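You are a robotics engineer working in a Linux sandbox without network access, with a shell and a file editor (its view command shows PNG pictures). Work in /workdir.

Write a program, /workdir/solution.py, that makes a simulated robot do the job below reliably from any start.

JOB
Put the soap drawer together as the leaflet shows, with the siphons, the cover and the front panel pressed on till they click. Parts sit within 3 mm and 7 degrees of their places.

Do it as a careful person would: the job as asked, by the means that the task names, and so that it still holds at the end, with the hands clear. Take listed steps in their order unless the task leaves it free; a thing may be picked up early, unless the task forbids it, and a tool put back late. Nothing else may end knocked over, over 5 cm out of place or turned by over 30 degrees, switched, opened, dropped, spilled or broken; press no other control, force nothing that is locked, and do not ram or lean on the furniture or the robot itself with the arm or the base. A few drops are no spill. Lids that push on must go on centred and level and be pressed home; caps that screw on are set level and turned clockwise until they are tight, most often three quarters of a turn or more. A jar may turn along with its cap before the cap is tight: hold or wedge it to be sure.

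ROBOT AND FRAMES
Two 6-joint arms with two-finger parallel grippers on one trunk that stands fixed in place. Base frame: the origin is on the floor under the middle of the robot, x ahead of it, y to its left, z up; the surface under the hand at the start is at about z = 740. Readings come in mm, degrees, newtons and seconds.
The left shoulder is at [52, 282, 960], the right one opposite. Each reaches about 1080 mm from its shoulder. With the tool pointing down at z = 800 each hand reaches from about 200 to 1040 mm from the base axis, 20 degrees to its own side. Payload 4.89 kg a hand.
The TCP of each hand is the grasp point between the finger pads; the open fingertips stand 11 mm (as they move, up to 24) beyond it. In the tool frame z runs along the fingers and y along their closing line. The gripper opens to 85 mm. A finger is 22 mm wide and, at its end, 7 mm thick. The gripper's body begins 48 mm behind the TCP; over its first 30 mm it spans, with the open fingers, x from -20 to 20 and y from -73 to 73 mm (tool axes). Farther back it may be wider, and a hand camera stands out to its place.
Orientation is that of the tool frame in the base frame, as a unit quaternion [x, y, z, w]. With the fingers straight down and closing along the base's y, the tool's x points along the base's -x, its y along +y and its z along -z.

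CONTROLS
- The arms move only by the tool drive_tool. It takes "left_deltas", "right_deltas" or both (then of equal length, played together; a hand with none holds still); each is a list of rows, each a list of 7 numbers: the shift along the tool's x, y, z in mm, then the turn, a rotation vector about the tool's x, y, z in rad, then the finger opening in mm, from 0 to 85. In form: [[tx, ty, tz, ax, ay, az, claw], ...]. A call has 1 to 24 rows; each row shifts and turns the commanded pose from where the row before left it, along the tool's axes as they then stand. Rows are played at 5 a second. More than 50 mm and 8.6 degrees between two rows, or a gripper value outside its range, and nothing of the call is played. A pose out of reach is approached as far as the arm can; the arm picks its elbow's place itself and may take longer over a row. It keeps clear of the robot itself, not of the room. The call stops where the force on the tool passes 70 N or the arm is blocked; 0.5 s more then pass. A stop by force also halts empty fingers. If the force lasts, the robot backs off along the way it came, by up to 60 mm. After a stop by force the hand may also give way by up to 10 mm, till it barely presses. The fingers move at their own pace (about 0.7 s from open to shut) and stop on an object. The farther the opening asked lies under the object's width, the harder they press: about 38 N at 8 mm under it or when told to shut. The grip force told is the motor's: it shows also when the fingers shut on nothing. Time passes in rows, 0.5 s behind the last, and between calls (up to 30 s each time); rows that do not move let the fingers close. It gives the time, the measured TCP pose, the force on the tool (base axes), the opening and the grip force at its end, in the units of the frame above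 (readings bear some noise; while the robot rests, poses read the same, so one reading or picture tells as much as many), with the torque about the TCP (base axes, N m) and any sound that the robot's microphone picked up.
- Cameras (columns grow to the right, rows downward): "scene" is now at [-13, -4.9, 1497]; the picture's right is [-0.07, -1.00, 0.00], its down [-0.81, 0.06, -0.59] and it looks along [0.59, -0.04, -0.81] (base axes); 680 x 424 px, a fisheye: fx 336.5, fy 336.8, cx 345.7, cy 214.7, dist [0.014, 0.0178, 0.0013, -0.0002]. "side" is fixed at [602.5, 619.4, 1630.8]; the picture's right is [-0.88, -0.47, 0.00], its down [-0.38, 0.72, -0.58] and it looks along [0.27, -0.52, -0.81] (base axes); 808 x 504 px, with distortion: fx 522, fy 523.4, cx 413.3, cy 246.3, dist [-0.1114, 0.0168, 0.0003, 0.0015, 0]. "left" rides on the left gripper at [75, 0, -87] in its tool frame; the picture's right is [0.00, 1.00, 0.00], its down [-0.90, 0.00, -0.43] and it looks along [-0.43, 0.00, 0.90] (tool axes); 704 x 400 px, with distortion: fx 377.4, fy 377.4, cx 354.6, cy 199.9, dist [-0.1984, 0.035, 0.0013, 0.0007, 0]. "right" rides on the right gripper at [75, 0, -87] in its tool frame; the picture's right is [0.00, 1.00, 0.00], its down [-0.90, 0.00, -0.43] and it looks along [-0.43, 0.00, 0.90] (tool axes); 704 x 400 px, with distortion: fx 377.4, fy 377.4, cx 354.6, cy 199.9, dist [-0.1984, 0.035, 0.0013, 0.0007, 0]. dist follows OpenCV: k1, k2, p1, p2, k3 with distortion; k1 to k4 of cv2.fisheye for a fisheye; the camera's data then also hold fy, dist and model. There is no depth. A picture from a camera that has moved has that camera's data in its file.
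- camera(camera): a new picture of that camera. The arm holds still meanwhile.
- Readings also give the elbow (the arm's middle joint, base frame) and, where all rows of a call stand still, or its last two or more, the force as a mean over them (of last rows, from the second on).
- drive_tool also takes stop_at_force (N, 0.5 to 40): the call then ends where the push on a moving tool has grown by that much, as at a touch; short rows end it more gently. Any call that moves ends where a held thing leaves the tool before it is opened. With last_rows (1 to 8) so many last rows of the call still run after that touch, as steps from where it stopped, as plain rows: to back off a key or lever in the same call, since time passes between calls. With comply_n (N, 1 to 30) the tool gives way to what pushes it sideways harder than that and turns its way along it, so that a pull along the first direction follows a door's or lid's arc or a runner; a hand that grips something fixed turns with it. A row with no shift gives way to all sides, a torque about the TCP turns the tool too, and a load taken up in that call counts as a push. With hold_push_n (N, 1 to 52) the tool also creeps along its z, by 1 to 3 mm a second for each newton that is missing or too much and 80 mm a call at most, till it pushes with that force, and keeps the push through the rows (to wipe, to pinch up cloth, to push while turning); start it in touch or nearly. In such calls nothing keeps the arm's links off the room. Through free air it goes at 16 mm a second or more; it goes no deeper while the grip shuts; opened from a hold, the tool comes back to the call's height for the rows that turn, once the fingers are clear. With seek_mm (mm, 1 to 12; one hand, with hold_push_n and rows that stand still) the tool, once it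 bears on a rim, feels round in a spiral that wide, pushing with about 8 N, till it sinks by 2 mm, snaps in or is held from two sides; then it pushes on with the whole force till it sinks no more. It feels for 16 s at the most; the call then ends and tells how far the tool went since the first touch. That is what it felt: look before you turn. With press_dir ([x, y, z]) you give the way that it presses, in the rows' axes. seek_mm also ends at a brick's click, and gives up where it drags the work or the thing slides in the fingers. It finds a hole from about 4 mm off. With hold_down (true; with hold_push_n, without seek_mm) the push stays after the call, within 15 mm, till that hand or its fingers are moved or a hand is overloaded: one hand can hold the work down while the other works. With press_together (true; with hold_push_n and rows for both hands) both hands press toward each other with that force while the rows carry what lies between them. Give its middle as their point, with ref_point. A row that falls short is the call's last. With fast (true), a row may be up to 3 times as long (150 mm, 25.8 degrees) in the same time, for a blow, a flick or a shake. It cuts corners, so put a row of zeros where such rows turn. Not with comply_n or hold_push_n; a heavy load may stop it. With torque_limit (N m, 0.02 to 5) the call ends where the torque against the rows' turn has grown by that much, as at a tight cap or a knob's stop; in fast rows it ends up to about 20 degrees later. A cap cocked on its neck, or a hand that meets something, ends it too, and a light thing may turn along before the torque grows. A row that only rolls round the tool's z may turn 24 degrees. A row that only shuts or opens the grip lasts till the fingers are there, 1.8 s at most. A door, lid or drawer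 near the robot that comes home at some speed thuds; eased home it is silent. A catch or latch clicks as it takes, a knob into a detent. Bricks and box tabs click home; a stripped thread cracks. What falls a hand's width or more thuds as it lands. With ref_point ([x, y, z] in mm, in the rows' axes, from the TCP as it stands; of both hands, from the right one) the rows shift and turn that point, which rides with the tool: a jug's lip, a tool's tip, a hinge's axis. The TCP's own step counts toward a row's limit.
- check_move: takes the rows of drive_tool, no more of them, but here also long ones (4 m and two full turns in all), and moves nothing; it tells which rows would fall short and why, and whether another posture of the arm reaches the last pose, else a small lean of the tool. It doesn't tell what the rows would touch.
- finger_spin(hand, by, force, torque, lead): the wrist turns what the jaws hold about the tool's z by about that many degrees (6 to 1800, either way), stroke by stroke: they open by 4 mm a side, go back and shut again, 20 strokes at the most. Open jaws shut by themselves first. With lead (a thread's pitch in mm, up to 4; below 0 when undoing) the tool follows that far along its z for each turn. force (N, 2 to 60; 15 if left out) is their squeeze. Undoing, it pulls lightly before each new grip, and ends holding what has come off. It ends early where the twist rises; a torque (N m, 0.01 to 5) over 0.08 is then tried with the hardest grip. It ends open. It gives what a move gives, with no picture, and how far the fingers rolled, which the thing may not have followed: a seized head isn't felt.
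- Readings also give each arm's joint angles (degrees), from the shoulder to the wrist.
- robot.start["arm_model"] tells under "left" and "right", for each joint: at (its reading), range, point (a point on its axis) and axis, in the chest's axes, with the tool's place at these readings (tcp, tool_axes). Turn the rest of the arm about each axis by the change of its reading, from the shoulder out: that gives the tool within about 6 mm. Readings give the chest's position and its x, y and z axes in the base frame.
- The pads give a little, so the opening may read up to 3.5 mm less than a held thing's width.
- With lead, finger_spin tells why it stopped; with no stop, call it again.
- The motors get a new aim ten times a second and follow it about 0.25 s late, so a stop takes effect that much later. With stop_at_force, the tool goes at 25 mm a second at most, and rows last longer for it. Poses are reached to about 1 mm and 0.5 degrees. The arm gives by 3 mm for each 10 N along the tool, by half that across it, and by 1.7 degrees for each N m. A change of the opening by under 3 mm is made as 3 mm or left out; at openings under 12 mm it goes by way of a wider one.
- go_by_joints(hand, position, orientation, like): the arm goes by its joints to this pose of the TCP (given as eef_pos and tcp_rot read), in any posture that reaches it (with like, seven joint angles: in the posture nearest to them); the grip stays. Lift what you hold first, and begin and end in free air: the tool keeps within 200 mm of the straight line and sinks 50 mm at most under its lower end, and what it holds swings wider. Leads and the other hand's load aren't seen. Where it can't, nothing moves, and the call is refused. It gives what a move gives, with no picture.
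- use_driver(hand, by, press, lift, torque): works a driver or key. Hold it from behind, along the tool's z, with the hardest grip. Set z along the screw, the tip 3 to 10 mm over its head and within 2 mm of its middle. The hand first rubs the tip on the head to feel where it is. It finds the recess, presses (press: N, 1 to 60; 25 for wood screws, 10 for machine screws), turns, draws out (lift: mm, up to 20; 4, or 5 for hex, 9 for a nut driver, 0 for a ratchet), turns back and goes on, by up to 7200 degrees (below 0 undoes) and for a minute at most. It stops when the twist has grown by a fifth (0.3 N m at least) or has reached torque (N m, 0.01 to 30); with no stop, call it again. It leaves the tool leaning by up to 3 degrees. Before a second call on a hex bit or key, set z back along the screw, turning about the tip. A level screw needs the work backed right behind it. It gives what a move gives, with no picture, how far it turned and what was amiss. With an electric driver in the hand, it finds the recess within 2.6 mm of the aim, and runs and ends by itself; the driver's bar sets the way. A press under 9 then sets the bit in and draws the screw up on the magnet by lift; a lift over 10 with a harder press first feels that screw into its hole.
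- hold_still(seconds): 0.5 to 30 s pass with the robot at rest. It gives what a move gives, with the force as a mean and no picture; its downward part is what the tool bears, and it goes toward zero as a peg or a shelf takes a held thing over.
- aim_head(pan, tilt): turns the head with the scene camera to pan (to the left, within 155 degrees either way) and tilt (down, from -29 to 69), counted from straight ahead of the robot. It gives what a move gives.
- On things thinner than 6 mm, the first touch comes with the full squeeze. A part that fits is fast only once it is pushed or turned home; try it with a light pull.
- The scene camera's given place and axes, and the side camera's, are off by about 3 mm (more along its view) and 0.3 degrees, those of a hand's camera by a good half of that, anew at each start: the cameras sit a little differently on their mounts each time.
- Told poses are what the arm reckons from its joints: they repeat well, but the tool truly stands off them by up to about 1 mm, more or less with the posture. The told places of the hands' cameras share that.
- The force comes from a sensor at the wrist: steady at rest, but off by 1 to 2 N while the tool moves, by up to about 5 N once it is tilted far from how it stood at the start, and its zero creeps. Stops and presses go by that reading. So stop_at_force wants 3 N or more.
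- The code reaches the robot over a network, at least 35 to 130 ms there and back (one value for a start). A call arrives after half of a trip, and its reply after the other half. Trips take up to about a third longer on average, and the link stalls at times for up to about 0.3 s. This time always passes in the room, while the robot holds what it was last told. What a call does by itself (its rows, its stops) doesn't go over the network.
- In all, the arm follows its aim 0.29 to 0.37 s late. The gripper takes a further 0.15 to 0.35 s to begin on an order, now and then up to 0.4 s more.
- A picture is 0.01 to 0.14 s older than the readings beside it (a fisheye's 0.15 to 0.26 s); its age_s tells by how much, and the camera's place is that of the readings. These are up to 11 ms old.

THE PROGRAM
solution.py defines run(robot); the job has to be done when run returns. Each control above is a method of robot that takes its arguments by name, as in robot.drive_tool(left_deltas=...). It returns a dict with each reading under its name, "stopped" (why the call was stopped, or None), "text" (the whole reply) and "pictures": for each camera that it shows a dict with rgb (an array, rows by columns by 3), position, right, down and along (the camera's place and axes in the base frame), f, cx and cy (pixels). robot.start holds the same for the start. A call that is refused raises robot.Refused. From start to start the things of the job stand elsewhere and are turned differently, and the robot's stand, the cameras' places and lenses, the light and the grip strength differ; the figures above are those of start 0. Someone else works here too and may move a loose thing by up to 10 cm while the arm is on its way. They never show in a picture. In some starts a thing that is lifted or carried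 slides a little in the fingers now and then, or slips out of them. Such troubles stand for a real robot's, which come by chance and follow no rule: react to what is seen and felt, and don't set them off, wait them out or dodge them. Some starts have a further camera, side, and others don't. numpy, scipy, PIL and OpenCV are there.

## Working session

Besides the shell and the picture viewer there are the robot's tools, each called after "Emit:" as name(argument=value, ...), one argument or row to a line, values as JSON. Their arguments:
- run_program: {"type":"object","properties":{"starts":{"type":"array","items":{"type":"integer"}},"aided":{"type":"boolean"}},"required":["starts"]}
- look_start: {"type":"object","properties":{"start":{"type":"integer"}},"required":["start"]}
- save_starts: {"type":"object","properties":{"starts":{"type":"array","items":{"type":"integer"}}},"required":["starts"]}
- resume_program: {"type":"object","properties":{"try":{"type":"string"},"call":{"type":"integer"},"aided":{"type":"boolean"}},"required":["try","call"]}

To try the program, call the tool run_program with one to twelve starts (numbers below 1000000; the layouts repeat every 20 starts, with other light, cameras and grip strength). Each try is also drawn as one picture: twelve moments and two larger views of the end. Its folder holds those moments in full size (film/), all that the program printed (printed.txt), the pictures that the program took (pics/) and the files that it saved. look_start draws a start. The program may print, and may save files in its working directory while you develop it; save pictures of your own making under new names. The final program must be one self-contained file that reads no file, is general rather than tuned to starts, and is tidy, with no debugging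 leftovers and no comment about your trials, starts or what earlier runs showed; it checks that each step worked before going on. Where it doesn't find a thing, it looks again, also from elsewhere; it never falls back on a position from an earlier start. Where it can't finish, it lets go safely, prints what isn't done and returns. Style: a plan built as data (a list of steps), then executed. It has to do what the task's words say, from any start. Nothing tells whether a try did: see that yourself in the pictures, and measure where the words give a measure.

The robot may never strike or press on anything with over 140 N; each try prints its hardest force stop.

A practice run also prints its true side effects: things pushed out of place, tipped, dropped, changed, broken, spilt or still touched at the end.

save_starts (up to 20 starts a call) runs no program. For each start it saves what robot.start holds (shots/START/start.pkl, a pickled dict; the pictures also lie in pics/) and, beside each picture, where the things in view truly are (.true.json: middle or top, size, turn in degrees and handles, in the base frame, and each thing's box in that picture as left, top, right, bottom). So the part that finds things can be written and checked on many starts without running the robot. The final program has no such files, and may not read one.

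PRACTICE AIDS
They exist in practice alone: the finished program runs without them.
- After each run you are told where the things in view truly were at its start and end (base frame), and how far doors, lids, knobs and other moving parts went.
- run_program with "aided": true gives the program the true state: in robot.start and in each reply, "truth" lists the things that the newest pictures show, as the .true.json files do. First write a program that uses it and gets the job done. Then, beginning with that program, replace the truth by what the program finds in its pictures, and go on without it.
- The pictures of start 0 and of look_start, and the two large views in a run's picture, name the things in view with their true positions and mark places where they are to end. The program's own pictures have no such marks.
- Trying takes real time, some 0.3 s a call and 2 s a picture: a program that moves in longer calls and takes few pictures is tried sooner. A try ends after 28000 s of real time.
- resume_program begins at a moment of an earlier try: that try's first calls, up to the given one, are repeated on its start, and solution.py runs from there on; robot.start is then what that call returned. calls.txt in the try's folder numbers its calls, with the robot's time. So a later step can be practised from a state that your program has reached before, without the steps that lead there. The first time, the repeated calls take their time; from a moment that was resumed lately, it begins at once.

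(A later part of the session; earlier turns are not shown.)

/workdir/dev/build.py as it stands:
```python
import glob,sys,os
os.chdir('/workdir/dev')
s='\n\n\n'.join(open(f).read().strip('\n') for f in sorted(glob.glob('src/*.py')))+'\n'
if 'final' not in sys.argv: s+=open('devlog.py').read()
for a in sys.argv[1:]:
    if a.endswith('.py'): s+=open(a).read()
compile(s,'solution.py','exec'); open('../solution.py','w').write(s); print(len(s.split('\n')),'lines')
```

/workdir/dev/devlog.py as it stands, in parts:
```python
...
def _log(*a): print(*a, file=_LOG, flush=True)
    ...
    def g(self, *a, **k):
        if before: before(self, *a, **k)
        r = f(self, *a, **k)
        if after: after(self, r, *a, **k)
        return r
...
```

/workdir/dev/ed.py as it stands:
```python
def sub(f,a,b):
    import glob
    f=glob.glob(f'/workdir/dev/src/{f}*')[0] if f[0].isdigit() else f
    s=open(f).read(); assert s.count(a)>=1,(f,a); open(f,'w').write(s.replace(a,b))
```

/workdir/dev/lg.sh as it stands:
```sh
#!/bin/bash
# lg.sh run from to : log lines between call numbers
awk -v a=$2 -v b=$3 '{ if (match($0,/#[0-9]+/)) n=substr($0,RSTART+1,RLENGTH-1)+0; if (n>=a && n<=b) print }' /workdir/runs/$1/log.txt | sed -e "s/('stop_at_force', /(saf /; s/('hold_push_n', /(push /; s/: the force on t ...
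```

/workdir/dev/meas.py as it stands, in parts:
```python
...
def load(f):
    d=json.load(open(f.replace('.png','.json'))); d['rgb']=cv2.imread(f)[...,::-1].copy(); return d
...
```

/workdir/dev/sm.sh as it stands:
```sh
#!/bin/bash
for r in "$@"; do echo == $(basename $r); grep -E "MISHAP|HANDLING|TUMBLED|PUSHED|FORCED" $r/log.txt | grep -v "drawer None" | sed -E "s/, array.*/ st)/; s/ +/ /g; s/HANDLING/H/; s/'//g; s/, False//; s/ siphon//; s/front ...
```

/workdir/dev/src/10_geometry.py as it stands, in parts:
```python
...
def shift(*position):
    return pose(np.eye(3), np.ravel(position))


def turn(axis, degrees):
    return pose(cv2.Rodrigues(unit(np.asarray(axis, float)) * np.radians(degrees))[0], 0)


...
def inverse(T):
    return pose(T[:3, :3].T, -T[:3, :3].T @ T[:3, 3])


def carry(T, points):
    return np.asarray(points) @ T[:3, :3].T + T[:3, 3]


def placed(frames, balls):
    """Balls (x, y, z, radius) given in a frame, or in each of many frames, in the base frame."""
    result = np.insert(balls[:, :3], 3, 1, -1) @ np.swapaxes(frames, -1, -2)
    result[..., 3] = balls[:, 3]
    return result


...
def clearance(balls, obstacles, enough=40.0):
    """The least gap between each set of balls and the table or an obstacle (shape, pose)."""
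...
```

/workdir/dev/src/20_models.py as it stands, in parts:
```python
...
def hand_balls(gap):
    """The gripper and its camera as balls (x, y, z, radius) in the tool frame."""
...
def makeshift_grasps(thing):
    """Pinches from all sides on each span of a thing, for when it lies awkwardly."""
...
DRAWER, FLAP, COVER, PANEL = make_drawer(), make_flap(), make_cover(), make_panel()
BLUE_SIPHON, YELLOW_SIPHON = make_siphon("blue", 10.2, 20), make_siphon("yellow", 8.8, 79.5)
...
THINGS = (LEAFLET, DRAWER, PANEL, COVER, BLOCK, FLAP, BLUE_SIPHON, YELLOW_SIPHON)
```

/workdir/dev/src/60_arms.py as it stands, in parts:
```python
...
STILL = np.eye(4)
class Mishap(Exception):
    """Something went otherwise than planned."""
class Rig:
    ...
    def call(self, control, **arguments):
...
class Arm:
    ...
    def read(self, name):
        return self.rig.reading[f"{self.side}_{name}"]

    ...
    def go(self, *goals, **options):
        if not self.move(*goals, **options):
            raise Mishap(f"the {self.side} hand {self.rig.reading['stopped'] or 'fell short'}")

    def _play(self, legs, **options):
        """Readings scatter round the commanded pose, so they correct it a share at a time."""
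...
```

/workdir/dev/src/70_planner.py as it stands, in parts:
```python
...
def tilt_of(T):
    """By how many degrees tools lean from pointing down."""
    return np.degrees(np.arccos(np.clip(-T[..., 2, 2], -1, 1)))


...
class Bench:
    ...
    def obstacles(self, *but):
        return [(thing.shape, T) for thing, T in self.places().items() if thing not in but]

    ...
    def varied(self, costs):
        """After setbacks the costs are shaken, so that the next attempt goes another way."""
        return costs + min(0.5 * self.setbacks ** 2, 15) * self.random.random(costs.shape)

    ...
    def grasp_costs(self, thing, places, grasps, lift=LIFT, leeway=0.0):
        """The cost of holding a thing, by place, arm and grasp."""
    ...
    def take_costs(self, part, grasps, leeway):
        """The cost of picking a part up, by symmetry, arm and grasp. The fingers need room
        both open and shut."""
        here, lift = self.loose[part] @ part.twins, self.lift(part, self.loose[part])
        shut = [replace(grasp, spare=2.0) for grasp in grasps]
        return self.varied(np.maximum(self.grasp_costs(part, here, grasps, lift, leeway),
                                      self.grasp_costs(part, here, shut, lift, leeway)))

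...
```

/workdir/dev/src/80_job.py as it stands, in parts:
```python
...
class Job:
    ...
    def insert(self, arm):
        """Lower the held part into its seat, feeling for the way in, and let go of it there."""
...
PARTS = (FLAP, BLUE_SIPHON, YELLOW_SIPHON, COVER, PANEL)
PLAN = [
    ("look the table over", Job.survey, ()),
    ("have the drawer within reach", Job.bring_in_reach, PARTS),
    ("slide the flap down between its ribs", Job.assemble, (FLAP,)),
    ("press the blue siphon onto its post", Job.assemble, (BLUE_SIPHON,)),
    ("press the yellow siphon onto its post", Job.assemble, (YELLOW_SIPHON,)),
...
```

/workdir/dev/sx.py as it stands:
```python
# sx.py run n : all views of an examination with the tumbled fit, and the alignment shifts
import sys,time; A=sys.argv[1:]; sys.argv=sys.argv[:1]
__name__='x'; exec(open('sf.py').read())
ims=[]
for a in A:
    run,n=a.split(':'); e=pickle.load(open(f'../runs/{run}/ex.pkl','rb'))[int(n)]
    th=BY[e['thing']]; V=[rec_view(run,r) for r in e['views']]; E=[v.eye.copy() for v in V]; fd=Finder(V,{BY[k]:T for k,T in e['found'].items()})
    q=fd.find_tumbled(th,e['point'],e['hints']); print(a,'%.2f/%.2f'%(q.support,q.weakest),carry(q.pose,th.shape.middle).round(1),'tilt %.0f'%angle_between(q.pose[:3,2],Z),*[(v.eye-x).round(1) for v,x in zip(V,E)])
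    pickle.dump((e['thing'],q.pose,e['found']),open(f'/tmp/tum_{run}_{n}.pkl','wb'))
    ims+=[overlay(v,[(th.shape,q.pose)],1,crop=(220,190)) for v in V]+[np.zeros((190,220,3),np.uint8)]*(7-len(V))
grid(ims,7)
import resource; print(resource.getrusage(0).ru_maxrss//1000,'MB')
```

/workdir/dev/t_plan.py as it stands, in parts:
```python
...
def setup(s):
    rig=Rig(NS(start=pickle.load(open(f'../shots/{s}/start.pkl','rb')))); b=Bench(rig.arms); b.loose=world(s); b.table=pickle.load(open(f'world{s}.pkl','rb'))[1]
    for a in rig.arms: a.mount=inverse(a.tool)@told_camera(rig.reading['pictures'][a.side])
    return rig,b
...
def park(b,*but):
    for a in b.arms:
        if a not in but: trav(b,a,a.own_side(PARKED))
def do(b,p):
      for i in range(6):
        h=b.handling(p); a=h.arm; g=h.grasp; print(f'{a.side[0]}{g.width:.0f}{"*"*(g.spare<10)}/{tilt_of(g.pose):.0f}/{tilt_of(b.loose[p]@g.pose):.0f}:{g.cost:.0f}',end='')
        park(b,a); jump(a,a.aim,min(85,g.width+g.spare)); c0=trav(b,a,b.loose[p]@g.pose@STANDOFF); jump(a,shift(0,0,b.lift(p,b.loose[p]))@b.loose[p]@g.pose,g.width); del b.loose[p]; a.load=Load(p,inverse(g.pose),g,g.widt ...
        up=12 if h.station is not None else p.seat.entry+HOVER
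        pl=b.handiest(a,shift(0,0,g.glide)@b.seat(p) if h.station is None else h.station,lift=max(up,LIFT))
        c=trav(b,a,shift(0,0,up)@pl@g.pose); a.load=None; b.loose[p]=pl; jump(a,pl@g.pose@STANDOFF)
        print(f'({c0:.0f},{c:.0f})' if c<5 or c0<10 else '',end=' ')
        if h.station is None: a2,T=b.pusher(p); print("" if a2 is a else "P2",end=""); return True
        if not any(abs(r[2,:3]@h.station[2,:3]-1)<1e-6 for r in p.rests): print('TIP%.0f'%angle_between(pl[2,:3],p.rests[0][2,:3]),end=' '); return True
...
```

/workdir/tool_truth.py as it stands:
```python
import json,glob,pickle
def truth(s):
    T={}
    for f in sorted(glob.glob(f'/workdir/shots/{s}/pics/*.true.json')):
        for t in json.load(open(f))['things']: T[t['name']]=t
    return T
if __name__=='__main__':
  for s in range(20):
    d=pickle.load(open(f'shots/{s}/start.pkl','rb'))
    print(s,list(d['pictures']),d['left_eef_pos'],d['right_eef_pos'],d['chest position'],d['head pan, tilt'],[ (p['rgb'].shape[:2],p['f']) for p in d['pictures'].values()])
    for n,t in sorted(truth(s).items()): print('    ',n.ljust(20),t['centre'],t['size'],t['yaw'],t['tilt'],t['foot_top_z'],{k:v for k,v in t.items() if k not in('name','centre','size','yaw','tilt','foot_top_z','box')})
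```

```bash
cd /workdir/dev; sed -i 's/Load(p,inverse(g.pose),g,g.width)/Load(p,inverse(g.pose),g,g.width,0*Z)/' t_plan.py; cat > t_why.py <<'E'
import sys; A=sys.argv[1:]; __name__='x'; exec(open('t_plan.py').read()); BY={t.name:t for t in THINGS}
D=pickle.load(open('drops.pkl','rb'))
def case(a):
    if ':' in a:
        n,i=map(int,a.split(':')); p=PARTS[n]; rig,b=setup(i%20); park(b)
        for q in PARTS[:n]: del b.loose[q]; b.fitted.append(q)
        b.loose[p]=b.loose[DRAWER]@D[p.name][i]
    else:
        n,T,W=pickle.load(open(a,'rb')); s=int(a.split('start')[1].split('_')[0]); rig,b=setup(s%20); p=BY[n]; b.loose={BY[k]:v for k,v in W.items()}; b.loose[p]=T; park(b)
    return b,p
if 'why' in sys.argv[0]:
  for a in A:
    b,p=case(a); G=makeshift_grasps(p); c=b.take_costs(p,G,3.0).min((0,1)); W=np.array([g.width for g in G]); L=inverse(b.loose[DRAWER])@b.loose[p]
    print(a[-8:],carry(L,p.shape.middle).round(),'z',L[:3,2].round(1),end=' ')
    for w in sorted(set(W)):
        gs=[g for g in G if g.width==w]; tools=(b.loose[p]@p.twins[:,None]@np.array([g.pose for g in gs])).reshape(-1,4,4); tools=tools[(tilt_of(tools)<68)&(np.degrees(abs(tools[:,2,1]))<35)]
        room=clearance(placed(tools,hand_balls(w+7)),b.obstacles(p)).max() if len(tools) else -99
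        print(f'| w{w} own{min(g.cost for g in gs):.0f} c{c[W==w].min():.0f} r{room:.0f}',end=' ')
    print()
E
export OMP_NUM_THREADS=1 OPENBLAS_NUM_THREADS=1; python3 t_why.py /tmp/tum_021_start203_{1,2,13}.pkl 2:13 2:51 2:17 2:32 0:{105,104,78,70,67,62,54,52,47,18,10,13}
```

```text
03_1.pkl [66. 25. 35.] z [ 0.1 -1.  -0.1] | w3.0 own10 c21 r2 | w14.0 own5 cinf r-4 | w17.6 own4 c23 r2 | w32.0 own7 c47 r1 | w46.0 own5 cinf r-4 
03_2.pkl [66. 25. 33.] z [ 0.1 -1.   0. ] | w3.0 own10 c19 r3 | w14.0 own5 cinf r-4 | w17.6 own4 c57 r-1 | w32.0 own7 c54 r1 | w46.0 own5 cinf r-5 
3_13.pkl [65. 25. 33.] z [ 0.1 -1.  -0. ] | w3.0 own10 c20 r2 | w14.0 own5 cinf r-4 | w17.6 own4 c42 r-0 | w32.0 own7 c48 r0 | w46.0 own5 cinf r-5 
2:13 [ 80. -23.  18.] z [-0.7 -0.7  0.3] | w3.0 own10 c44 r-0 | w14.0 own5 c58 r-0 | w17.6 own4 cinf r-5 | w32.0 own7 cinf r-5 | w46.0 own5 cinf r-5 
2:51 [92. 23. 31.] z [-0.1 -0.7  0.7] | w3.0 own10 cinf r-99 | w14.0 own5 c40 r0 | w17.6 own4 cinf r-4 | w32.0 own7 cinf r-4 | w46.0 own5 cinf r-99 
2:17 [91. 18. 30.] z [ 0.  -0.1  1. ] | w3.0 own10 cinf r-99 | w14.0 own5 c36 r2 | w17.6 own4 cinf r-5 | w32.0 own7 cinf r0 | w46.0 own5 cinf r-99 
2:32 [92. 28. 39.] z [-0.1 -0.8  0.5] | w3.0 own10 c72 r-2 | w14.0 own5 c36 r2 | w17.6 own4 cinf r-4 | w32.0 own7 cinf r-2 | w46.0 own5 cinf r-3 
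0:105 [ -3. -28.  24.] z [ 0.8 -0.  -0.6] | w4.0 own4 cinf r-99 | w12.0 own4 cinf r-99 | w13.6 own19 cinf r-99 | w24.0 own5 cinf r-10 | w50.0 own5 cinf r-2 
0:104 [-52. -29.  24.] z [-0.9 -0.  -0.4] | w4.0 own4 cinf r-99 | w12.0 own4 cinf r-99 | w13.6 own19 cinf r-5 | w24.0 own5 cinf r-6 | w50.0 own5 cinf r-3 
0:78 [-38.  27.   8.] z [ 1.  -0.   0.1] | w4.0 own4 cinf r-99 | w12.0 own4 cinf r-99 | w13.6 own19 cinf r-5 | w24.0 own5 cinf r-10 | w50.0 own5 cinf r-1 
0:70 [-60.  21.  27.] z [-0.2 -0.4  0.9] | w4.0 own4 cinf r-4 | w12.0 own4 cinf r-3 | w13.6 own19 cinf r-99 | w24.0 own5 cinf r3 | w50.0 own5 cinf r1 
0:67 [-70. -28.   8.] z [-1.   0.   0.1] | w4.0 own4 cinf r-99 | w12.0 own4 cinf r-99 | w13.6 own19 cinf r-9 | w24.0 own5 cinf r-11 | w50.0 own5 cinf r-1 
0:62 [-65.  28.   8.] z [-0.  -1.   0.1] | w4.0 own4 cinf r-99 | w12.0 own4 cinf r-99 | w13.6 own19 cinf r-6 | w24.0 own5 cinf r-4 | w50.0 own5 cinf r-4 
0:54 [-46. -28.  23.] z [-0.9 -0.  -0.3] | w4.0 own4 cinf r-99 | w12.0 own4 cinf r-99 | w13.6 own19 cinf r-7 | w24.0 own5 cinf r-4 | w50.0 own5 cinf r-4 
0:52 [-48.  38.  28.] z [-0.9  0.  -0.5] | w4.0 own4 cinf r-1 | w12.0 own4 cinf r-4 | w13.6 own19 cinf r-3 | w24.0 own5 cinf r-99 | w50.0 own5 cinf r-3 
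0:47 [-73. -20.  22.] z [-1.  0.  0.] | w4.0 own4 cinf r-99 | w12.0 own4 cinf r-99 | w13.6 own19 cinf r-6 | w24.0 own5 cinf r-99 | w50.0 own5 cinf r-6 
0:18 [-73.  27.   8.] z [-1.  -0.   0.1] | w4.0 own4 cinf r-99 | w12.0 own4 cinf r-99 | w13.6 own19 cinf r-10 | w24.0 own5 cinf r-7 | w50.0 own5 cinf r-1 
0:10 [-82. -28.   8.] z [0.  1.  0.1] | w4.0 own4 cinf r-99 | w12.0 own4 cinf r-99 | w13.6 own19 cinf r-6 | w24.0 own5 cinf r-10 | w50.0 own5 cinf r0 
0:13 [-54.  33.  23.] z [-0.  -0.8 -0.6] | w4.0 own4 cinf r-99 | w12.0 own4 cinf r-99 | w13.6 own19 cinf r-99 | w24.0 own5 cinf r-5 | w50.0 own5 c65 r-2 
```

```bash
cd /workdir/dev; cat > /tmp/e.py <<'E'
import sys; sys.path.insert(0,'/workdir/dev')
from ed import sub
sub('70','''        self.setbacks = 0
''','''        self.setbacks = 0
        self.misses = []  # the widths of the grasps tried since a part was last lifted
''')
sub('70','''        """The cost of picking a part up, by symmetry, arm and grasp. The fingers need room
        both open and shut."""
''','''        """The cost of picking a part up, by symmetry, arm and grasp. The fingers need room
        both open and shut, and a kind of grasp that has failed gives way to others."""
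''')
sub('70','''        return self.varied(np.maximum(self.grasp_costs(part, here, grasps, lift, leeway),
                                      self.grasp_costs(part, here, shut, lift, leeway)))
''','''        costs = np.maximum(self.grasp_costs(part, here, grasps, lift, leeway),
                           self.grasp_costs(part, here, shut, lift, leeway))
        return self.varied(costs + [6 * self.misses.count(grasp.width) ** 2 for grasp in grasps])
''')
sub('80','''        goal = loose[thing] @ grasp.pose
        arm.go(''','''        self.bench.misses.append(grasp.width)
        goal = loose[thing] @ grasp.pose
        arm.go(''')
sub('80','''            raise Mishap(f"the {part.name} has shifted in the fingers")

    def let_go''','''            raise Mishap(f"the {part.name} has shifted in the fingers")
        self.bench.misses.clear()

    def let_go''')
sub('80','''if not grasp.width - 3.5 < arm.gap''','''if not max(grasp.width - 3.5, 1.0) < arm.gap''')
E
python3 /tmp/e.py; export OMP_NUM_THREADS=1 OPENBLAS_NUM_THREADS=1
cat > t_chain.py <<'E'
exec(open('t_why.py').read())
import resource
for a in A:
    b,p=case(a); b.setbacks=1; t0=time.time(); print(a[-8:],end=' ')
    try: do(b,p)
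    except Mishap as e: print('FAIL',e,end='')
    print(' %.0fs'%(time.time()-t0),resource.getrusage(0).ru_maxrss//1000,'MB',flush=True)
E
python3 t_chain.py /tmp/tum_021_start203_{1,2,13}.pkl 2:13 2:51 2:17 > /tmp/a.txt 2>&1 & python3 t_chain.py 2:{32,27,46,44,26,48} 0:{75,72,25,5} > /tmp/b.txt 2>&1; wait; cat /tmp/a.txt /tmp/b.txt
```

```text
03_1.pkl l18*/90/6:53 r14/45/30:9 r14/0/0:2  37s 193 MB
03_2.pkl l3*/90/4:48 r14/30/45:9 r14/0/0:2  36s 201 MB
3_13.pkl l3*/90/14:52 r14/38/37:9 r14/0/0:2  34s 201 MB
2:13 r3*/90/15:70 l14/52/23:9 l14/0/0:2  36s 214 MB
2:51 l14*/30/19:59 r14/0/0:2  22s 214 MB
2:17 l14*/0/5:51 l14/8/8:3  21s 214 MB
2:32 l14*/45/16:54 l14/0/0:2  31s 183 MB
2:27 r18*/120/22:66 l14/45/30:9 r14/0/0:2  33s 208 MB
2:46 l32*/45/16:58 r14/0/0:2  38s 209 MB
2:44 r14*/15/10:44 l14/0/0:2  29s 220 MB
2:26 l18*/60/29:51 l14/38/37:9 r14/0/0:2  38s 220 MB
2:48 l3*/90/42:44 l14/15/60:10  27s 220 MB
0:75 r14*/90/16:90 r24/39/45:28  5s 220 MB
0:72 r14*/90/6:75(9,10) r24/39/45:28  5s 220 MB
0:25 l24*/75/45:88 l24/39/45:28  6s 220 MB
0:5 r4*/45/37:105 TIP75  4s 220 MB
```

```bash
cd /workdir/dev; cat > e7.py <<'E'


# ---- forced drops of the siphons near their seats (development only) ----
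_T = dict(rng=None, drops={})
_bo0 = Job.bring_over_seat
def _bo(s, arm):
    twin = _bo0(s, arm)
    if _T['rng'] is None: _T['rng'] = np.random.default_rng(int(s.rig.robot.start['pictures']['scene']['rgb'].sum()) + SEED)
    rng, L = _T['rng'], arm.load
    if _T['drops'].get(L.thing, 0) >= DROPS.get(L.thing, 0): return twin
    _T['drops'][L.thing] = _T['drops'].get(L.thing, 0) + 1
    d = turn(Z, rng.uniform(0, 360))[:3, 0] * rng.uniform(4, 32) + Z * rng.uniform(0, 10)
    arm.go(shift(d) @ arm.aim)
    s.rig.call('drive_tool', **{arm.side + '_deltas': [[0.0] * 6 + [L.gap + 14]] * 3}); _log('FORCED DROP', L.thing.name, (d @ s.bench.loose[DRAWER][:3, :3]).round().astype(int).tolist())
    arm._play([STILL] * 5)
    return twin
Job.bring_over_seat = _bo
SEED, DROPS = 0, {BLUE_SIPHON: 3, YELLOW_SIPHON: 3}
PLAN[5:7] = []
E
python3 build.py e7.py
```

```text
1859 lines
```

Emit:
run_program(
  starts=[64,65,66,67,68,69],
  aided=true,
)

```text
start 64: the program ran to its end; ended at 1942 s after 762 calls; force stops 0; side effects: none; picture: runs/022_start64/film.png
truly, at the start (base frame, mm): soap drawer middle [740.0, -100.0, 767.0], turned 63.0 degrees; liquid flap middle [918.0, 75.0, 771.0], turned -84.0 degrees; softener siphon middle [769.0, 129.0, 755.0], turned 77.0 degrees; bleach siphon middle [842.0, 268.0, 754.0], turned 56.0 degrees; siphon cover middle [936.0, -303.0, 751.0], turned -69.0 degrees; drawer front panel middle [842.0, -353.0, 776.0], turned -176.0 degrees; slotted block middle [918.0, 75.0, 749.0], turned -84.0 degrees
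truly, at the end (base frame, mm): soap drawer middle [724.0, -90.0, 767.0], turned 56.0 degrees; liquid flap middle [727.0, -133.0, 769.0], turned -124.0 degrees; softener siphon middle [711.0, -61.0, 770.0], turned 175.0 degrees; bleach siphon middle [744.0, -12.0, 770.0], turned -25.0 degrees; siphon cover middle [936.0, -303.0, 751.0], turned -69.0 degrees; drawer front panel middle [842.0, -353.0, 776.0], turned -176.0 degrees
press the blue siphon onto its post: the blue siphon has slipped out of the fingers
press the blue siphon onto its post: the blue siphon has slipped out of the fingers
press the blue siphon onto its post: the blue siphon has slipped out of the fingers
press the yellow siphon onto its post: the yellow siphon has slipped out of the fingers
press the yellow siphon onto its post: the yellow siphon has slipped out of the fingers
press the yellow siphon onto its post: the yellow siphon has slipped out of the fingers
press the yellow siphon onto its post: the fingers met something on their way to the yellow siphon
press the yellow siphon onto its post: the yellow siphon has moved
press the yellow siphon onto its post: the fingers met something on their way to the yellow siphon
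press the yellow siphon onto its post: the yellow siphon has slipped out of the fingers
press the yellow siphon onto its post: the fingers did not close on the yellow siphon
press the yellow siphon onto its post: the fingers met something on their way to the yellow siphon
press the yellow siphon onto its post: the fingers met something on their way to the yellow siphon
press the yellow siphon onto its post: the yellow siphon is not where it was
press the yellow siphon onto its post: the fingers met something on their way to the yellow siphon
The soap drawer is put together.

start 65: the program ran to its end; ended at 2188 s after 842 calls; force stops 0; side effects: none; picture: runs/022_start65/film.png
truly, at the start (base frame, mm): soap drawer middle [675.0, 88.0, 767.0], turned 10.0 degrees; liquid flap middle [805.0, 245.0, 771.0], turned -72.0 degrees; softener siphon middle [637.0, 253.0, 755.0], turned 162.0 degrees; bleach siphon middle [563.0, 299.0, 763.0], turned -85.0 degrees; siphon cover middle [689.0, -140.0, 751.0], turned -149.0 degrees; drawer front panel middle [570.0, -92.0, 776.0], turned -168.0 degrees; slotted block middle [805.0, 245.0, 749.0], turned -72.0 degrees
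truly, at the end (base frame, mm): soap drawer middle [659.0, 121.0, 767.0], turned -10.0 degrees; liquid flap middle [620.0, 100.0, 769.0], turned 170.0 degrees; softener siphon middle [679.0, 144.0, 770.0], turned -95.0 degrees; bleach siphon middle [725.0, 141.0, 767.0], turned -38.0 degrees; siphon cover middle [689.0, -140.0, 751.0], turned -149.0 degrees; drawer front panel middle [570.0, -92.0, 776.0], turned -168.0 degrees
press the blue siphon onto its post: the blue siphon has slipped out of the fingers
press the blue siphon onto its post: the blue siphon has slipped out of the fingers
press the blue siphon onto its post: the fingers met something on their way to the blue siphon
press the blue siphon onto its post: the blue siphon has slipped out of the fingers
press the blue siphon onto its post: the blue siphon has moved
press the yellow siphon onto its post: the yellow siphon has slipped out of the fingers
press the yellow siphon onto its post: the yellow siphon has moved
press the yellow siphon onto its post: the yellow siphon has moved
press the yellow siphon onto its post: the yellow siphon is not where it was
press the yellow siphon onto its post: the fingers did not close on the yellow siphon
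press the yellow siphon onto its post: the yellow siphon is not where it was
press the yellow siphon onto its post: the yellow siphon has moved
press the yellow siphon onto its post: the fingers did not close on the yellow siphon
press the yellow siphon onto its post: the fingers met something on their way to the yellow siphon
press the yellow siphon onto its post: the fingers did not close on the yellow siphon
press the yellow siphon onto its post: the fingers met something on their way to the yellow siphon
press the yellow siphon onto its post: the fingers did not close on the yellow siphon
press the yellow siphon onto its post: the fingers met something on their way to the yellow siphon
press the yellow siphon onto its post: the yellow siphon has moved
Not done: press the yellow siphon onto its post; take the hands away

start 66: the program ran to its end; ended at 2036 s after 794 calls; force stops 0; side effects: none; picture: runs/022_start66/film.png
truly, at the start (base frame, mm): soap drawer middle [702.0, 104.0, 767.0], turned -123.0 degrees; liquid flap middle [716.0, 304.0, 771.0], turned -104.0 degrees; softener siphon middle [610.0, 275.0, 755.0], turned -8.0 degrees; bleach siphon middle [559.0, 367.0, 763.0], turned -90.0 degrees; siphon cover middle [704.0, -182.0, 751.0], turned 32.0 degrees; drawer front panel middle [566.0, -220.0, 776.0], turned -143.0 degrees; slotted block middle [716.0, 304.0, 749.0], turned -104.0 degrees
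truly, at the end (base frame, mm): soap drawer middle [700.0, 104.0, 767.0], turned -123.0 degrees; liquid flap middle [696.0, 147.0, 769.0], turned -123.0 degrees; softener siphon middle [714.0, 76.0, 770.0], turned 26.0 degrees; bleach siphon middle [678.0, 13.0, 768.0], turned -67.0 degrees; siphon cover middle [704.0, -182.0, 751.0], turned 32.0 degrees; drawer front panel middle [566.0, -220.0, 776.0], turned -143.0 degrees; slotted block middle [716.0, 304.0, 749.0], turned -103.0 degrees
press the blue siphon onto its post: the blue siphon has slipped out of the fingers
press the blue siphon onto its post: the blue siphon has been moved
press the blue siphon onto its post: the blue siphon has slipped out of the fingers
press the blue siphon onto its post: the blue siphon has slipped out of the fingers
press the blue siphon onto its post: the fingers met something on their way to the blue siphon
press the yellow siphon onto its post: the yellow siphon has slipped out of the fingers
press the yellow siphon onto its post: the fingers met something on their way to the yellow siphon
press the yellow siphon onto its post: the fingers met something on their way to the yellow siphon
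press the yellow siphon onto its post: the fingers met something on their way to the yellow siphon
press the yellow siphon onto its post: the fingers did not close on the yellow siphon
press the yellow siphon onto its post: the fingers did not close on the yellow siphon
press the yellow siphon onto its post: the right hand fell short
press the yellow siphon onto its post: the fingers met something on their way to the yellow siphon
press the yellow siphon onto its post: the fingers met something on their way to the yellow siphon
press the yellow siphon onto its post: the fingers met something on their way to the yellow siphon
press the yellow siphon onto its post: the fingers met something on their way to the yellow siphon
press the yellow siphon onto its post: the fingers met something on their way to the yellow siphon
press the yellow siphon onto its post: the fingers met something on their way to the yellow siphon
press the yellow siphon onto its post: the fingers met something on their way to the yellow siphon
Not done: press the yellow siphon onto its post; take the hands away

start 67: the program ran to its end; ended at 1096 s after 467 calls; force stops 0; side effects: none; picture: runs/022_start67/film.png
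truly, at the start (base frame, mm): soap drawer middle [638.0, -40.0, 767.0], turned 84.0 degrees; liquid flap middle [740.0, 170.0, 771.0], turned -75.0 degrees; softener siphon middle [616.0, 195.0, 763.0], turned -78.0 degrees; bleach siphon middle [701.0, 311.0, 754.0], turned -112.0 degrees; siphon cover middle [821.0, -270.0, 751.0], turned -167.0 degrees; drawer front panel middle [599.0, -254.0, 776.0], turned 158.0 degrees; slotted block middle [740.0, 170.0, 749.0], turned -75.0 degrees; soap drawer leaflet middle [1029.0, -85.0, 873.0], turned -86.0 degrees
truly, at the end (base frame, mm): soap drawer middle [637.0, -41.0, 767.0], turned 83.0 degrees; liquid flap middle [660.0, -78.0, 769.0], turned -96.0 degrees; softener siphon middle [612.0, -22.0, 770.0], turned -146.0 degrees; bleach siphon middle [619.0, 37.0, 770.0], turned 20.0 degrees; siphon cover middle [821.0, -270.0, 751.0], turned -167.0 degrees; drawer front panel middle [599.0, -254.0, 776.0], turned 158.0 degrees
press the blue siphon onto its post: the blue siphon has slipped out of the fingers
press the blue siphon onto its post: the blue siphon has slipped out of the fingers
press the blue siphon onto its post: the blue siphon has slipped out of the fingers
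press the yellow siphon onto its post: the yellow siphon has slipped out of the fingers
press the yellow siphon onto its post: the yellow siphon has slipped out of the fingers
press the yellow siphon onto its post: the yellow siphon has slipped out of the fingers
The soap drawer is put together.

start 68: the program ran to its end; ended at 2244 s after 904 calls; force stops 0; side effects: sd bleach on the floor; picture: runs/022_start68/film.png
truly, at the start (base frame, mm): soap drawer middle [795.0, -64.0, 767.0], turned 8.0 degrees; liquid flap middle [756.0, 81.0, 771.0], turned -124.0 degrees; softener siphon middle [801.0, 182.0, 763.0], turned -83.0 degrees; bleach siphon middle [839.0, 242.0, 754.0], turned -37.0 degrees; siphon cover middle [854.0, -310.0, 751.0], turned -111.0 degrees; drawer front panel middle [700.0, -282.0, 752.0], turned 42.0 degrees; slotted block middle [756.0, 81.0, 749.0], turned -124.0 degrees
truly, at the end (base frame, mm): soap drawer middle [570.0, -41.0, 767.0], turned 57.0 degrees; liquid flap middle [574.0, -84.0, 769.0], turned -123.0 degrees; softener siphon middle [557.0, -13.0, 770.0], turned -94.0 degrees; bleach siphon middle [393.0, 522.0, 14.0], turned 150.0 degrees; siphon cover middle [854.0, -310.0, 751.0], turned -111.0 degrees; drawer front panel middle [700.0, -282.0, 752.0], turned 42.0 degrees
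press the blue siphon onto its post: the blue siphon has slipped out of the fingers
press the blue siphon onto its post: the blue siphon has shifted in the fingers
press the blue siphon onto its post: the blue siphon has slipped out of the fingers
press the blue siphon onto its post: the blue siphon has slipped out of the fingers
press the yellow siphon onto its post: the yellow siphon has slipped out of the fingers
press the yellow siphon onto its post: the yellow siphon has slipped out of the fingers
press the yellow siphon onto its post: the yellow siphon is nowhere to be seen
press the yellow siphon onto its post: the yellow siphon is nowhere to be seen
press the yellow siphon onto its post: the yellow siphon is nowhere to be seen
press the yellow siphon onto its post: the yellow siphon is nowhere to be seen
press the yellow siphon onto its post: the yellow siphon is nowhere to be seen
press the yellow siphon onto its post: the yellow siphon is nowhere to be seen
press the yellow siphon onto its post: the yellow siphon is nowhere to be seen
press the yellow siphon onto its post: the yellow siphon is nowhere to be seen
press the yellow siphon onto its post: the yellow siphon is nowhere to be seen
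press the yellow siphon onto its post: the yellow siphon is nowhere to be seen
press the yellow siphon onto its post: the yellow siphon is nowhere to be seen
press the yellow siphon onto its post: the yellow siphon is nowhere to be seen
Not done: press the yellow siphon onto its post; take the hands away

start 69: the program ran to its end; ended at 1415 s after 573 calls; force stops 0; side effects: none; picture: runs/022_start69/film.png
truly, at the start (base frame, mm): soap drawer middle [677.0, -101.0, 767.0], turned 163.0 degrees; liquid flap middle [733.0, 55.0, 771.0], turned -104.0 degrees; softener siphon middle [606.0, 121.0, 763.0], turned -102.0 degrees; bleach siphon middle [587.0, 180.0, 754.0], turned -145.0 degrees; siphon cover middle [847.0, -319.0, 751.0], turned -74.0 degrees; drawer front panel middle [740.0, -308.0, 776.0], turned -153.0 degrees; slotted block middle [733.0, 55.0, 749.0], turned -104.0 degrees
truly, at the end (base frame, mm): soap drawer middle [675.0, -102.0, 767.0], turned 163.0 degrees; liquid flap middle [715.0, -86.0, 769.0], turned -17.0 degrees; softener siphon middle [652.0, -123.0, 770.0], turned 108.0 degrees; bleach siphon middle [595.0, -106.0, 770.0], turned -23.0 degrees; siphon cover middle [847.0, -319.0, 751.0], turned -74.0 degrees; drawer front panel middle [740.0, -308.0, 776.0], turned -153.0 degrees
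press the blue siphon onto its post: the blue siphon has slipped out of the fingers
press the blue siphon onto its post: the blue siphon has slipped out of the fingers
press the blue siphon onto its post: the blue siphon has slipped out of the fingers
press the blue siphon onto its post: the blue siphon has slipped out of the fingers
press the yellow siphon onto its post: the yellow siphon has slipped out of the fingers
press the yellow siphon onto its post: the yellow siphon has slipped out of the fingers
press the yellow siphon onto its post: the yellow siphon has slipped out of the fingers
press the yellow siphon onto its post: the yellow siphon has slipped out of the fingers
The soap drawer is put together.
```

```bash
cd /workdir/dev; bash sm.sh ../runs/022_start6{4,5,6,8} | sed -E 's/the fingers met something on their way to the [a-z]+/MET/; s/the fingers did not close on the [a-z]+/NOCLOSE/; s/ the / /' | grep -v nowhere | cut -c1-150; cat > dr.py <<'E'
# where the drawer was seen to move
import sys,pickle,numpy as np
for run in sys.argv[1:]:
    E=pickle.load(open(f'../runs/{run}/ex.pkl','rb')); last=None; print(run,end=' ')
    for e in E:
        T=e['found']['drawer']; v=np.array([*T[:2,3],np.degrees(np.arctan2(T[1,0],T[0,0]))])
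        if last is None or np.abs(v-last).max()>4: print('#%d'%e['views'][0]['tag'][0],v.round().astype(int),end=' ')
        last=v
    print()
E
python3 dr.py 022_start6{4,5,6,8}
```

```text
== 022_start64
(l12/8:1.3)|PUSHED flap True|(l14/38:9.1 st)|(l14/0:1.8)|DROP|
  M#70 blue slipped| T#99 u0.90/0.85 tilt 11 err 1 true 11|(r14/0:4.6)|DROP|
  M#115 blue slipped| T#144 u0.89/0.85 tilt 15 err 1 true 15|(r14/8:6.8)|DROP|
  M#161 blue slipped| T#190 u0.92/0.90 tilt 1 err 1 true 0|(l14*/15:35.1 st)|(l14/0:2.0)|(l14/38:8.7 st)|(l14/0:1.8)|DROP|
  M#259 yellow slipped| T#289 u0.98/0.96 tilt 15 err 2 true 15|(l14/0:3.5)|DROP|
  M#306 yellow slipped| T#336 u0.97/0.96 tilt 50 err 1 true 50|(l14/15:9.5)|DROP|
  M#355 yellow slipped| T#385 u0.94/0.91 tilt 52 err 1 true 52|(r14*/90:127.4 st)|
  M#392 MET| T#422 u0.95/0.92 tilt 52 err 2 true 52|(r14*/90:126.1 st)|
  M#430 yellow has moved| T#460 u0.97/0.96 tilt 52 err 1 true 52|(r14*/90:154.3 st)|
  M#465 MET| T#495 u0.81/0.74 tilt 52 err 3 true 52|(r32*/90:86.1 st)|
  M#503 yellow slipped| T#534 u0.93/0.90 tilt 40 err 1 true 40|(r32*/45:73.4 st)|
  M#542 NOCLOSE| T#572 u0.92/0.90 tilt 40 err 1 true 41|(r32*/45:90.6 st)|
  M#579 MET| T#609 u0.93/0.92 tilt 40 err 1 true 40|(l14*/30:102.7 st)|
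  M#617 MET| T#648 u0.98/0.96 tilt 40 err 1 true 40|(r32*/75:136.4 st)|
  M#656 yellow is not where it was| T#686 u0.95/0.92 tilt 41 err 1 true 41|(l14*/30:144.2 st)|
  M#694 MET| T#725 u0.96/0.94 tilt 41 err 1 true 41|(r14*/30:198.1 st)|(l14/0:1.9)|
== 022_start65
(l12/0:0.2)|PUSHED flap True|(l14/38:9.3 st)|(l14/0:1.8)|DROP|
  M#69 blue slipped| T#98 u0.91/0.90 tilt 47 err 2 true 47|(l14/15:7.7)|DROP|
  M#113 blue slipped| T#142 u0.91/0.86 tilt 1 err 0 true 1|(r14*/15:45.4 st)|
  M#150 MET| T#180 u0.90/0.88 tilt 1 err 1 true 0|(l14*/15:40.2 st)|(l14/8:2.7)|DROP|
  M#210 blue slipped| T#239 u0.90/0.85 tilt 97 err 1 true 96|(l3*/90:42.9 st)|(l14/52:9.8 st)|
  M#262 blue has moved| T#291 u0.83/0.76 tilt 79 err 2 true 79|(l14/22:18.0 st)|(l14/0:2.4)|(l14/0:1.9)|DROP|
  M#346 yellow slipped| T#375 u0.95/0.93 tilt 49 err 2 true 49|(l32*/75:74.3 st)|
  M#382 yellow has moved| T#411 u0.90/0.87 tilt 49 err 1 true 49|(r32*/75:86.6 st)|
  M#420 yellow has moved| T#450 u0.91/0.87 tilt 49 err 2 true 49|(r14*/90:97.3 st)|
  M#459 yellow is not where it was| T#489 u0.89/0.85 tilt 49 err 2 true 49|(l32*/60:99.5 st)|
  M#499 NOCLOSE| T#528 u0.92/0.86 tilt 48 err 2 true 48|(r14*/90:114.3 st)|
  M#537 yellow is not where it was| T#568 u0.93/0.89 tilt 48 err 2 true 48|(l14*/90:128.7 st)|
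  M#575 yellow has moved| T#604 u0.91/0.87 tilt 47 err 2 true 48|(l32*/75:129.7 st)|
  M#614 NOCLOSE| T#644 u0.92/0.90 tilt 47 err 2 true 48|(l14*/30:131.1 st)|
  M#650 MET| T#679 u0.96/0.95 tilt 48 err 2 true 48|(l32*/60:163.4 st)|
  M#689 NOCLOSE| T#719 u0.93/0.93 tilt 48 err 2 true 48|(l14*/30:178.5 st)|
  M#726 MET| T#756 u0.93/0.91 tilt 47 err 2 true 48|(l32*/60:229.8 st)|
  M#766 NOCLOSE| T#795 u0.92/0.88 tilt 47 err 2 true 48|(l14*/30:223.8 st)|
  M#800 MET| T#831 u0.95/0.93 tilt 47 err 1 true 47|(r32*/75:292.9 st)|
  M#840 yellow has moved|
== 022_start66
(l12/0:0.2)|PUSHED flap True|(l14/52:10.2 st)|(l14/0:1.8)|DROP|
  M#68 blue slipped| T#97 u0.95/0.93 tilt 94 err 0 true 93|(r3*/90:39.4 st)|(r14/45:9.2 st)|(l14/0:1.9)|
  M#138 blue has been moved| T#168 u0.93/0.88 tilt 0 err 2 true 0|(r14/0:1.9)|DROP|
  M#185 blue slipped| T#215 u0.94/0.93 tilt 0 err 0 true 0|(r14/0:2.0)|DROP|
  M#231 blue slipped| T#261 u0.96/0.93 tilt 3 err 0 true 4|(l14*/0:24.0 st)|
  M#266 MET| T#298 u0.94/0.90 tilt 4 err 0 true 4|(l14*/15:42.3 st)|(l14/0:2.5)|(l14/0:1.9)|DROP|
  M#350 yellow slipped| T#380 u0.85/0.83 tilt 43 err 1 true 43|(l14*/30:65.9 st)|
  M#387 MET| T#417 u0.86/0.81 tilt 43 err 1 true 43|(l14*/30:82.1 st)|
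  M#423 MET| T#453 u0.86/0.84 tilt 44 err 1 true 45|(l32*/45:70.5 st)|
  M#459 MET| T#488 u0.84/0.78 tilt 45 err 1 true 45|(l14*/30:99.5 st)|
  M#496 NOCLOSE| T#527 u0.80/0.75 tilt 45 err 1 true 45|(r14*/30:124.5 st)|
  M#538 NOCLOSE|
  M#540 right hand fell short| T#569 u0.85/0.83 tilt 45 err 1 true 45|(l14*/30:161.3 st)|
  M#574 MET| T#605 u0.85/0.77 tilt 45 err 1 true 46|(r14*/30:228.8 st)|
  M#612 MET| T#641 u0.82/0.80 tilt 46 err 1 true 47|(r32*/45:87.5 st)|
  M#648 MET| T#678 u0.89/0.85 tilt 46 err 1 true 47|(l14*/30:298.0 st)|
  M#684 MET| T#713 u0.84/0.81 tilt 48 err 1 true 48|(r14*/30:369.2 st)|
  M#720 MET| T#750 u0.87/0.80 tilt 47 err 1 true 48|(r14*/30:454.9 st)|
  M#757 MET| T#786 u0.85/0.77 tilt 47 err 1 true 48|(l14*/30:557.5 st)|
  M#792 MET|
== 022_start68
(r12/0:0.3)|PUSHED flap True|(l14/0:1.9)|DROP|
  M#54 blue slipped| T#85 u0.91/0.87 tilt 13 err 1 true 13|(l14/0:5.8)|
  M#97 blue has shifted in the fingers| T#132 u0.93/0.91 tilt 8 err 1 true 8|(r14/8:10.7)|DROP|
  M#148 blue slipped| T#178 u0.94/0.91 tilt 88 err 1 true 87|(r3*/90:40.4 st)|(l14/15:9.7)|DROP|
  M#212 blue slipped| T#242 u0.87/0.82 tilt 3 err 0 true 4|(l14*/0:23.5 st)|(l14/0:2.0)|(l14/38:8.8 st)|(l14/0:1.8)|DROP|
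  M#309 yellow slipped| T#338 u0.94/0.92 tilt 13 err 1 true 13|(l14*/15:33.9 st)|(l14/0:1.8)|DROP|
  M#370 yellow slipped| T#400 u0.18/0.14 tilt 91 err 902 true 76| T#416 u0.16/0.12 tilt 142 err 916 true 76|
022_start64 #87 [ 739 -104   63] #521 [725 -99  55] #674 [723 -93  56] 
022_start65 #86 [671  86  10] #516 [666  99   4] #632 [657 110  -2] #783 [654 118 -11] 
022_start66 #85 [ 706  108 -123] 
022_start68 #73 [791 -64   8] #120 [567 -45  56] 
```

```bash
cd /workdir/dev; export OMP_NUM_THREADS=1; ./lg.sh 022_start68 88 103 130; python3 sx.py 022_start64:5 022_start64:9 022_start65:4 022_start66:5 | cut -c1-70; python3 t_why.py /tmp/tum_022_start64_{5,9}.pkl /tmp/tum_022_start65_4.pkl /tmp/tum_022_start66_5.pkl
```

```text
 #88 t204.2 l rows2 [500.2, 400.4, 1109.6] F [-0.4, -1.0, -0.4] gap 26.3 off 0.3 
 #89 t209.8 l rows24 [803.8, -9.8, 850.6] F [-0.7, -1.1, -0.6] gap 26.3 off 1.3 
 bare front panel 0.01
 fit#91 blue siphon u1.00/1.00 d [ 0.3 -0. 0.2 0.1 -0. 2.8] at [818.3 -23.6 771.4]
 #92 t211.1 l rows2 [805.8, -12.6, 843.6] F [-1.1, -1.3, -0.6] gap 26.3 off 0.6 
 #93 t213.9 l rows10 (saf 6.0) [812.3, -18.5, 802.9] F [-1.3, -1.2, -0.5] gap 26.3 off 0.6 
 fit#94 blue siphon u1.00/1.00 d [ 0.4 -0.4 -0.2 -0.4 -0.3 -2.9] at [818.8 -24.2 771. ]
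 #95 t215.7 l rows2 [812.3, -18.4, 803.0] F [-0.8, -1.4, -0.4] gap 14.0 off 0.5 
 #96 t218.2 l rows9 (saf 12.0) [812.9, -18.5, 842.3] F [-1.2, -1.3, -3.7] gap 14.0 off 0.4 
 fit#97 blue siphon u0.21/0.05 d [-0. 0. 0.1 0. -0. -0. ] at [818.6 -24.3 810.1]
 fit#97 blue siphon u0.22/0.07 d [-0.2 0.1 0.2 0. -1.2 -0. ] at [818.8 -24.8 810.1]
MISHAP#97 the blue siphon has shifted in the fingers
 #98 t219.9 l rows4 (saf 12.0) [813.4, -18.3, 854.5] F [-0.9, -1.3, -4.3] gap 14.0 off 0.8 
 #99 t226.0 l rows22 [559.1, 3.9, 827.8] F [-0.6, -0.8, -2.6] gap 14.0 off 0.5 
 fit#100 blue siphon u0.20/0.05 d [ 0. 0.1 0.7 0. -0. -0. ] at [559.8 3.6 794. ]
 fit#100 blue siphon u0.20/0.05 d [ 0.2 0.1 0.5 0. -0.1 -0. ] at [559.6 3.7 794.3]
 #101 t228.4 l rows23 (saf 3.5) [559.5, 3.4, 806.6] F [-0.3, -1.1, 0.8] gap 14.0 off 17.8 stopped in row 9 (left hand)
 let_go blue siphon in drawer [-220.4 96.9 10.8 -0.3 0.2 52.2]
 #102 t230.0 l rows2 [559.5, 3.4, 806.6] F [-0.2, -0.8, -0.1] gap 26.3 off 0.0 
 #103 t232.1 l rows6 [559.2, 3.6, 856.8] F [-0.5, -0.5, -0.9] gap 26.3 off 0.7 
022_start64:5 0.94/0.90 [741.7 -30.9 768.7] tilt 52 [-0.2 -1.  -2.3] [
022_start64:9 0.93/0.90 [735.3 -25.4 767.5] tilt 40 [-0.3 -0.4 -2.7] [
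022_start65:4 0.83/0.76 [668.9 248.4 756.1] tilt 79 [0. 0. 0.] [0. 0. 
022_start66:5 0.86/0.84 [681.3  13.6 767.6] tilt 43 [ 0.5  0.6 -1.9] [
345 MB
64_5.pkl [66. 31. 29.] z [0.1 0.8 0.6] | w3.0 own10 cinf r-99 | w14.0 own5 c60 r0 | w17.6 own4 cinf r-4 | w32.0 own7 c55 r0 | w46.0 own5 cinf r-99 
64_9.pkl [66. 33. 27.] z [0.1 0.6 0.8] | w3.0 own10 cinf r-99 | w14.0 own5 c20 r1 | w17.6 own4 cinf r-4 | w32.0 own7 cinf r-0 | w46.0 own5 cinf r-99 
65_4.pkl [ 30. 159.  16.] z [0.9 0.4 0.2] | w3.0 own12 c13 r28 | w14.0 own5 c7 r19 | w20.4 own4 c5 r14 | w32.0 own7 c8 r13 | w46.0 own5 c6 r13 
66_5.pkl [92. 31. 28.] z [-0.1  0.7  0.7] | w3.0 own10 cinf r-99 | w14.0 own5 c43 r-0 | w17.6 own4 cinf r-5 | w32.0 own7 cinf r-0 | w46.0 own5 cinf r-99 
```

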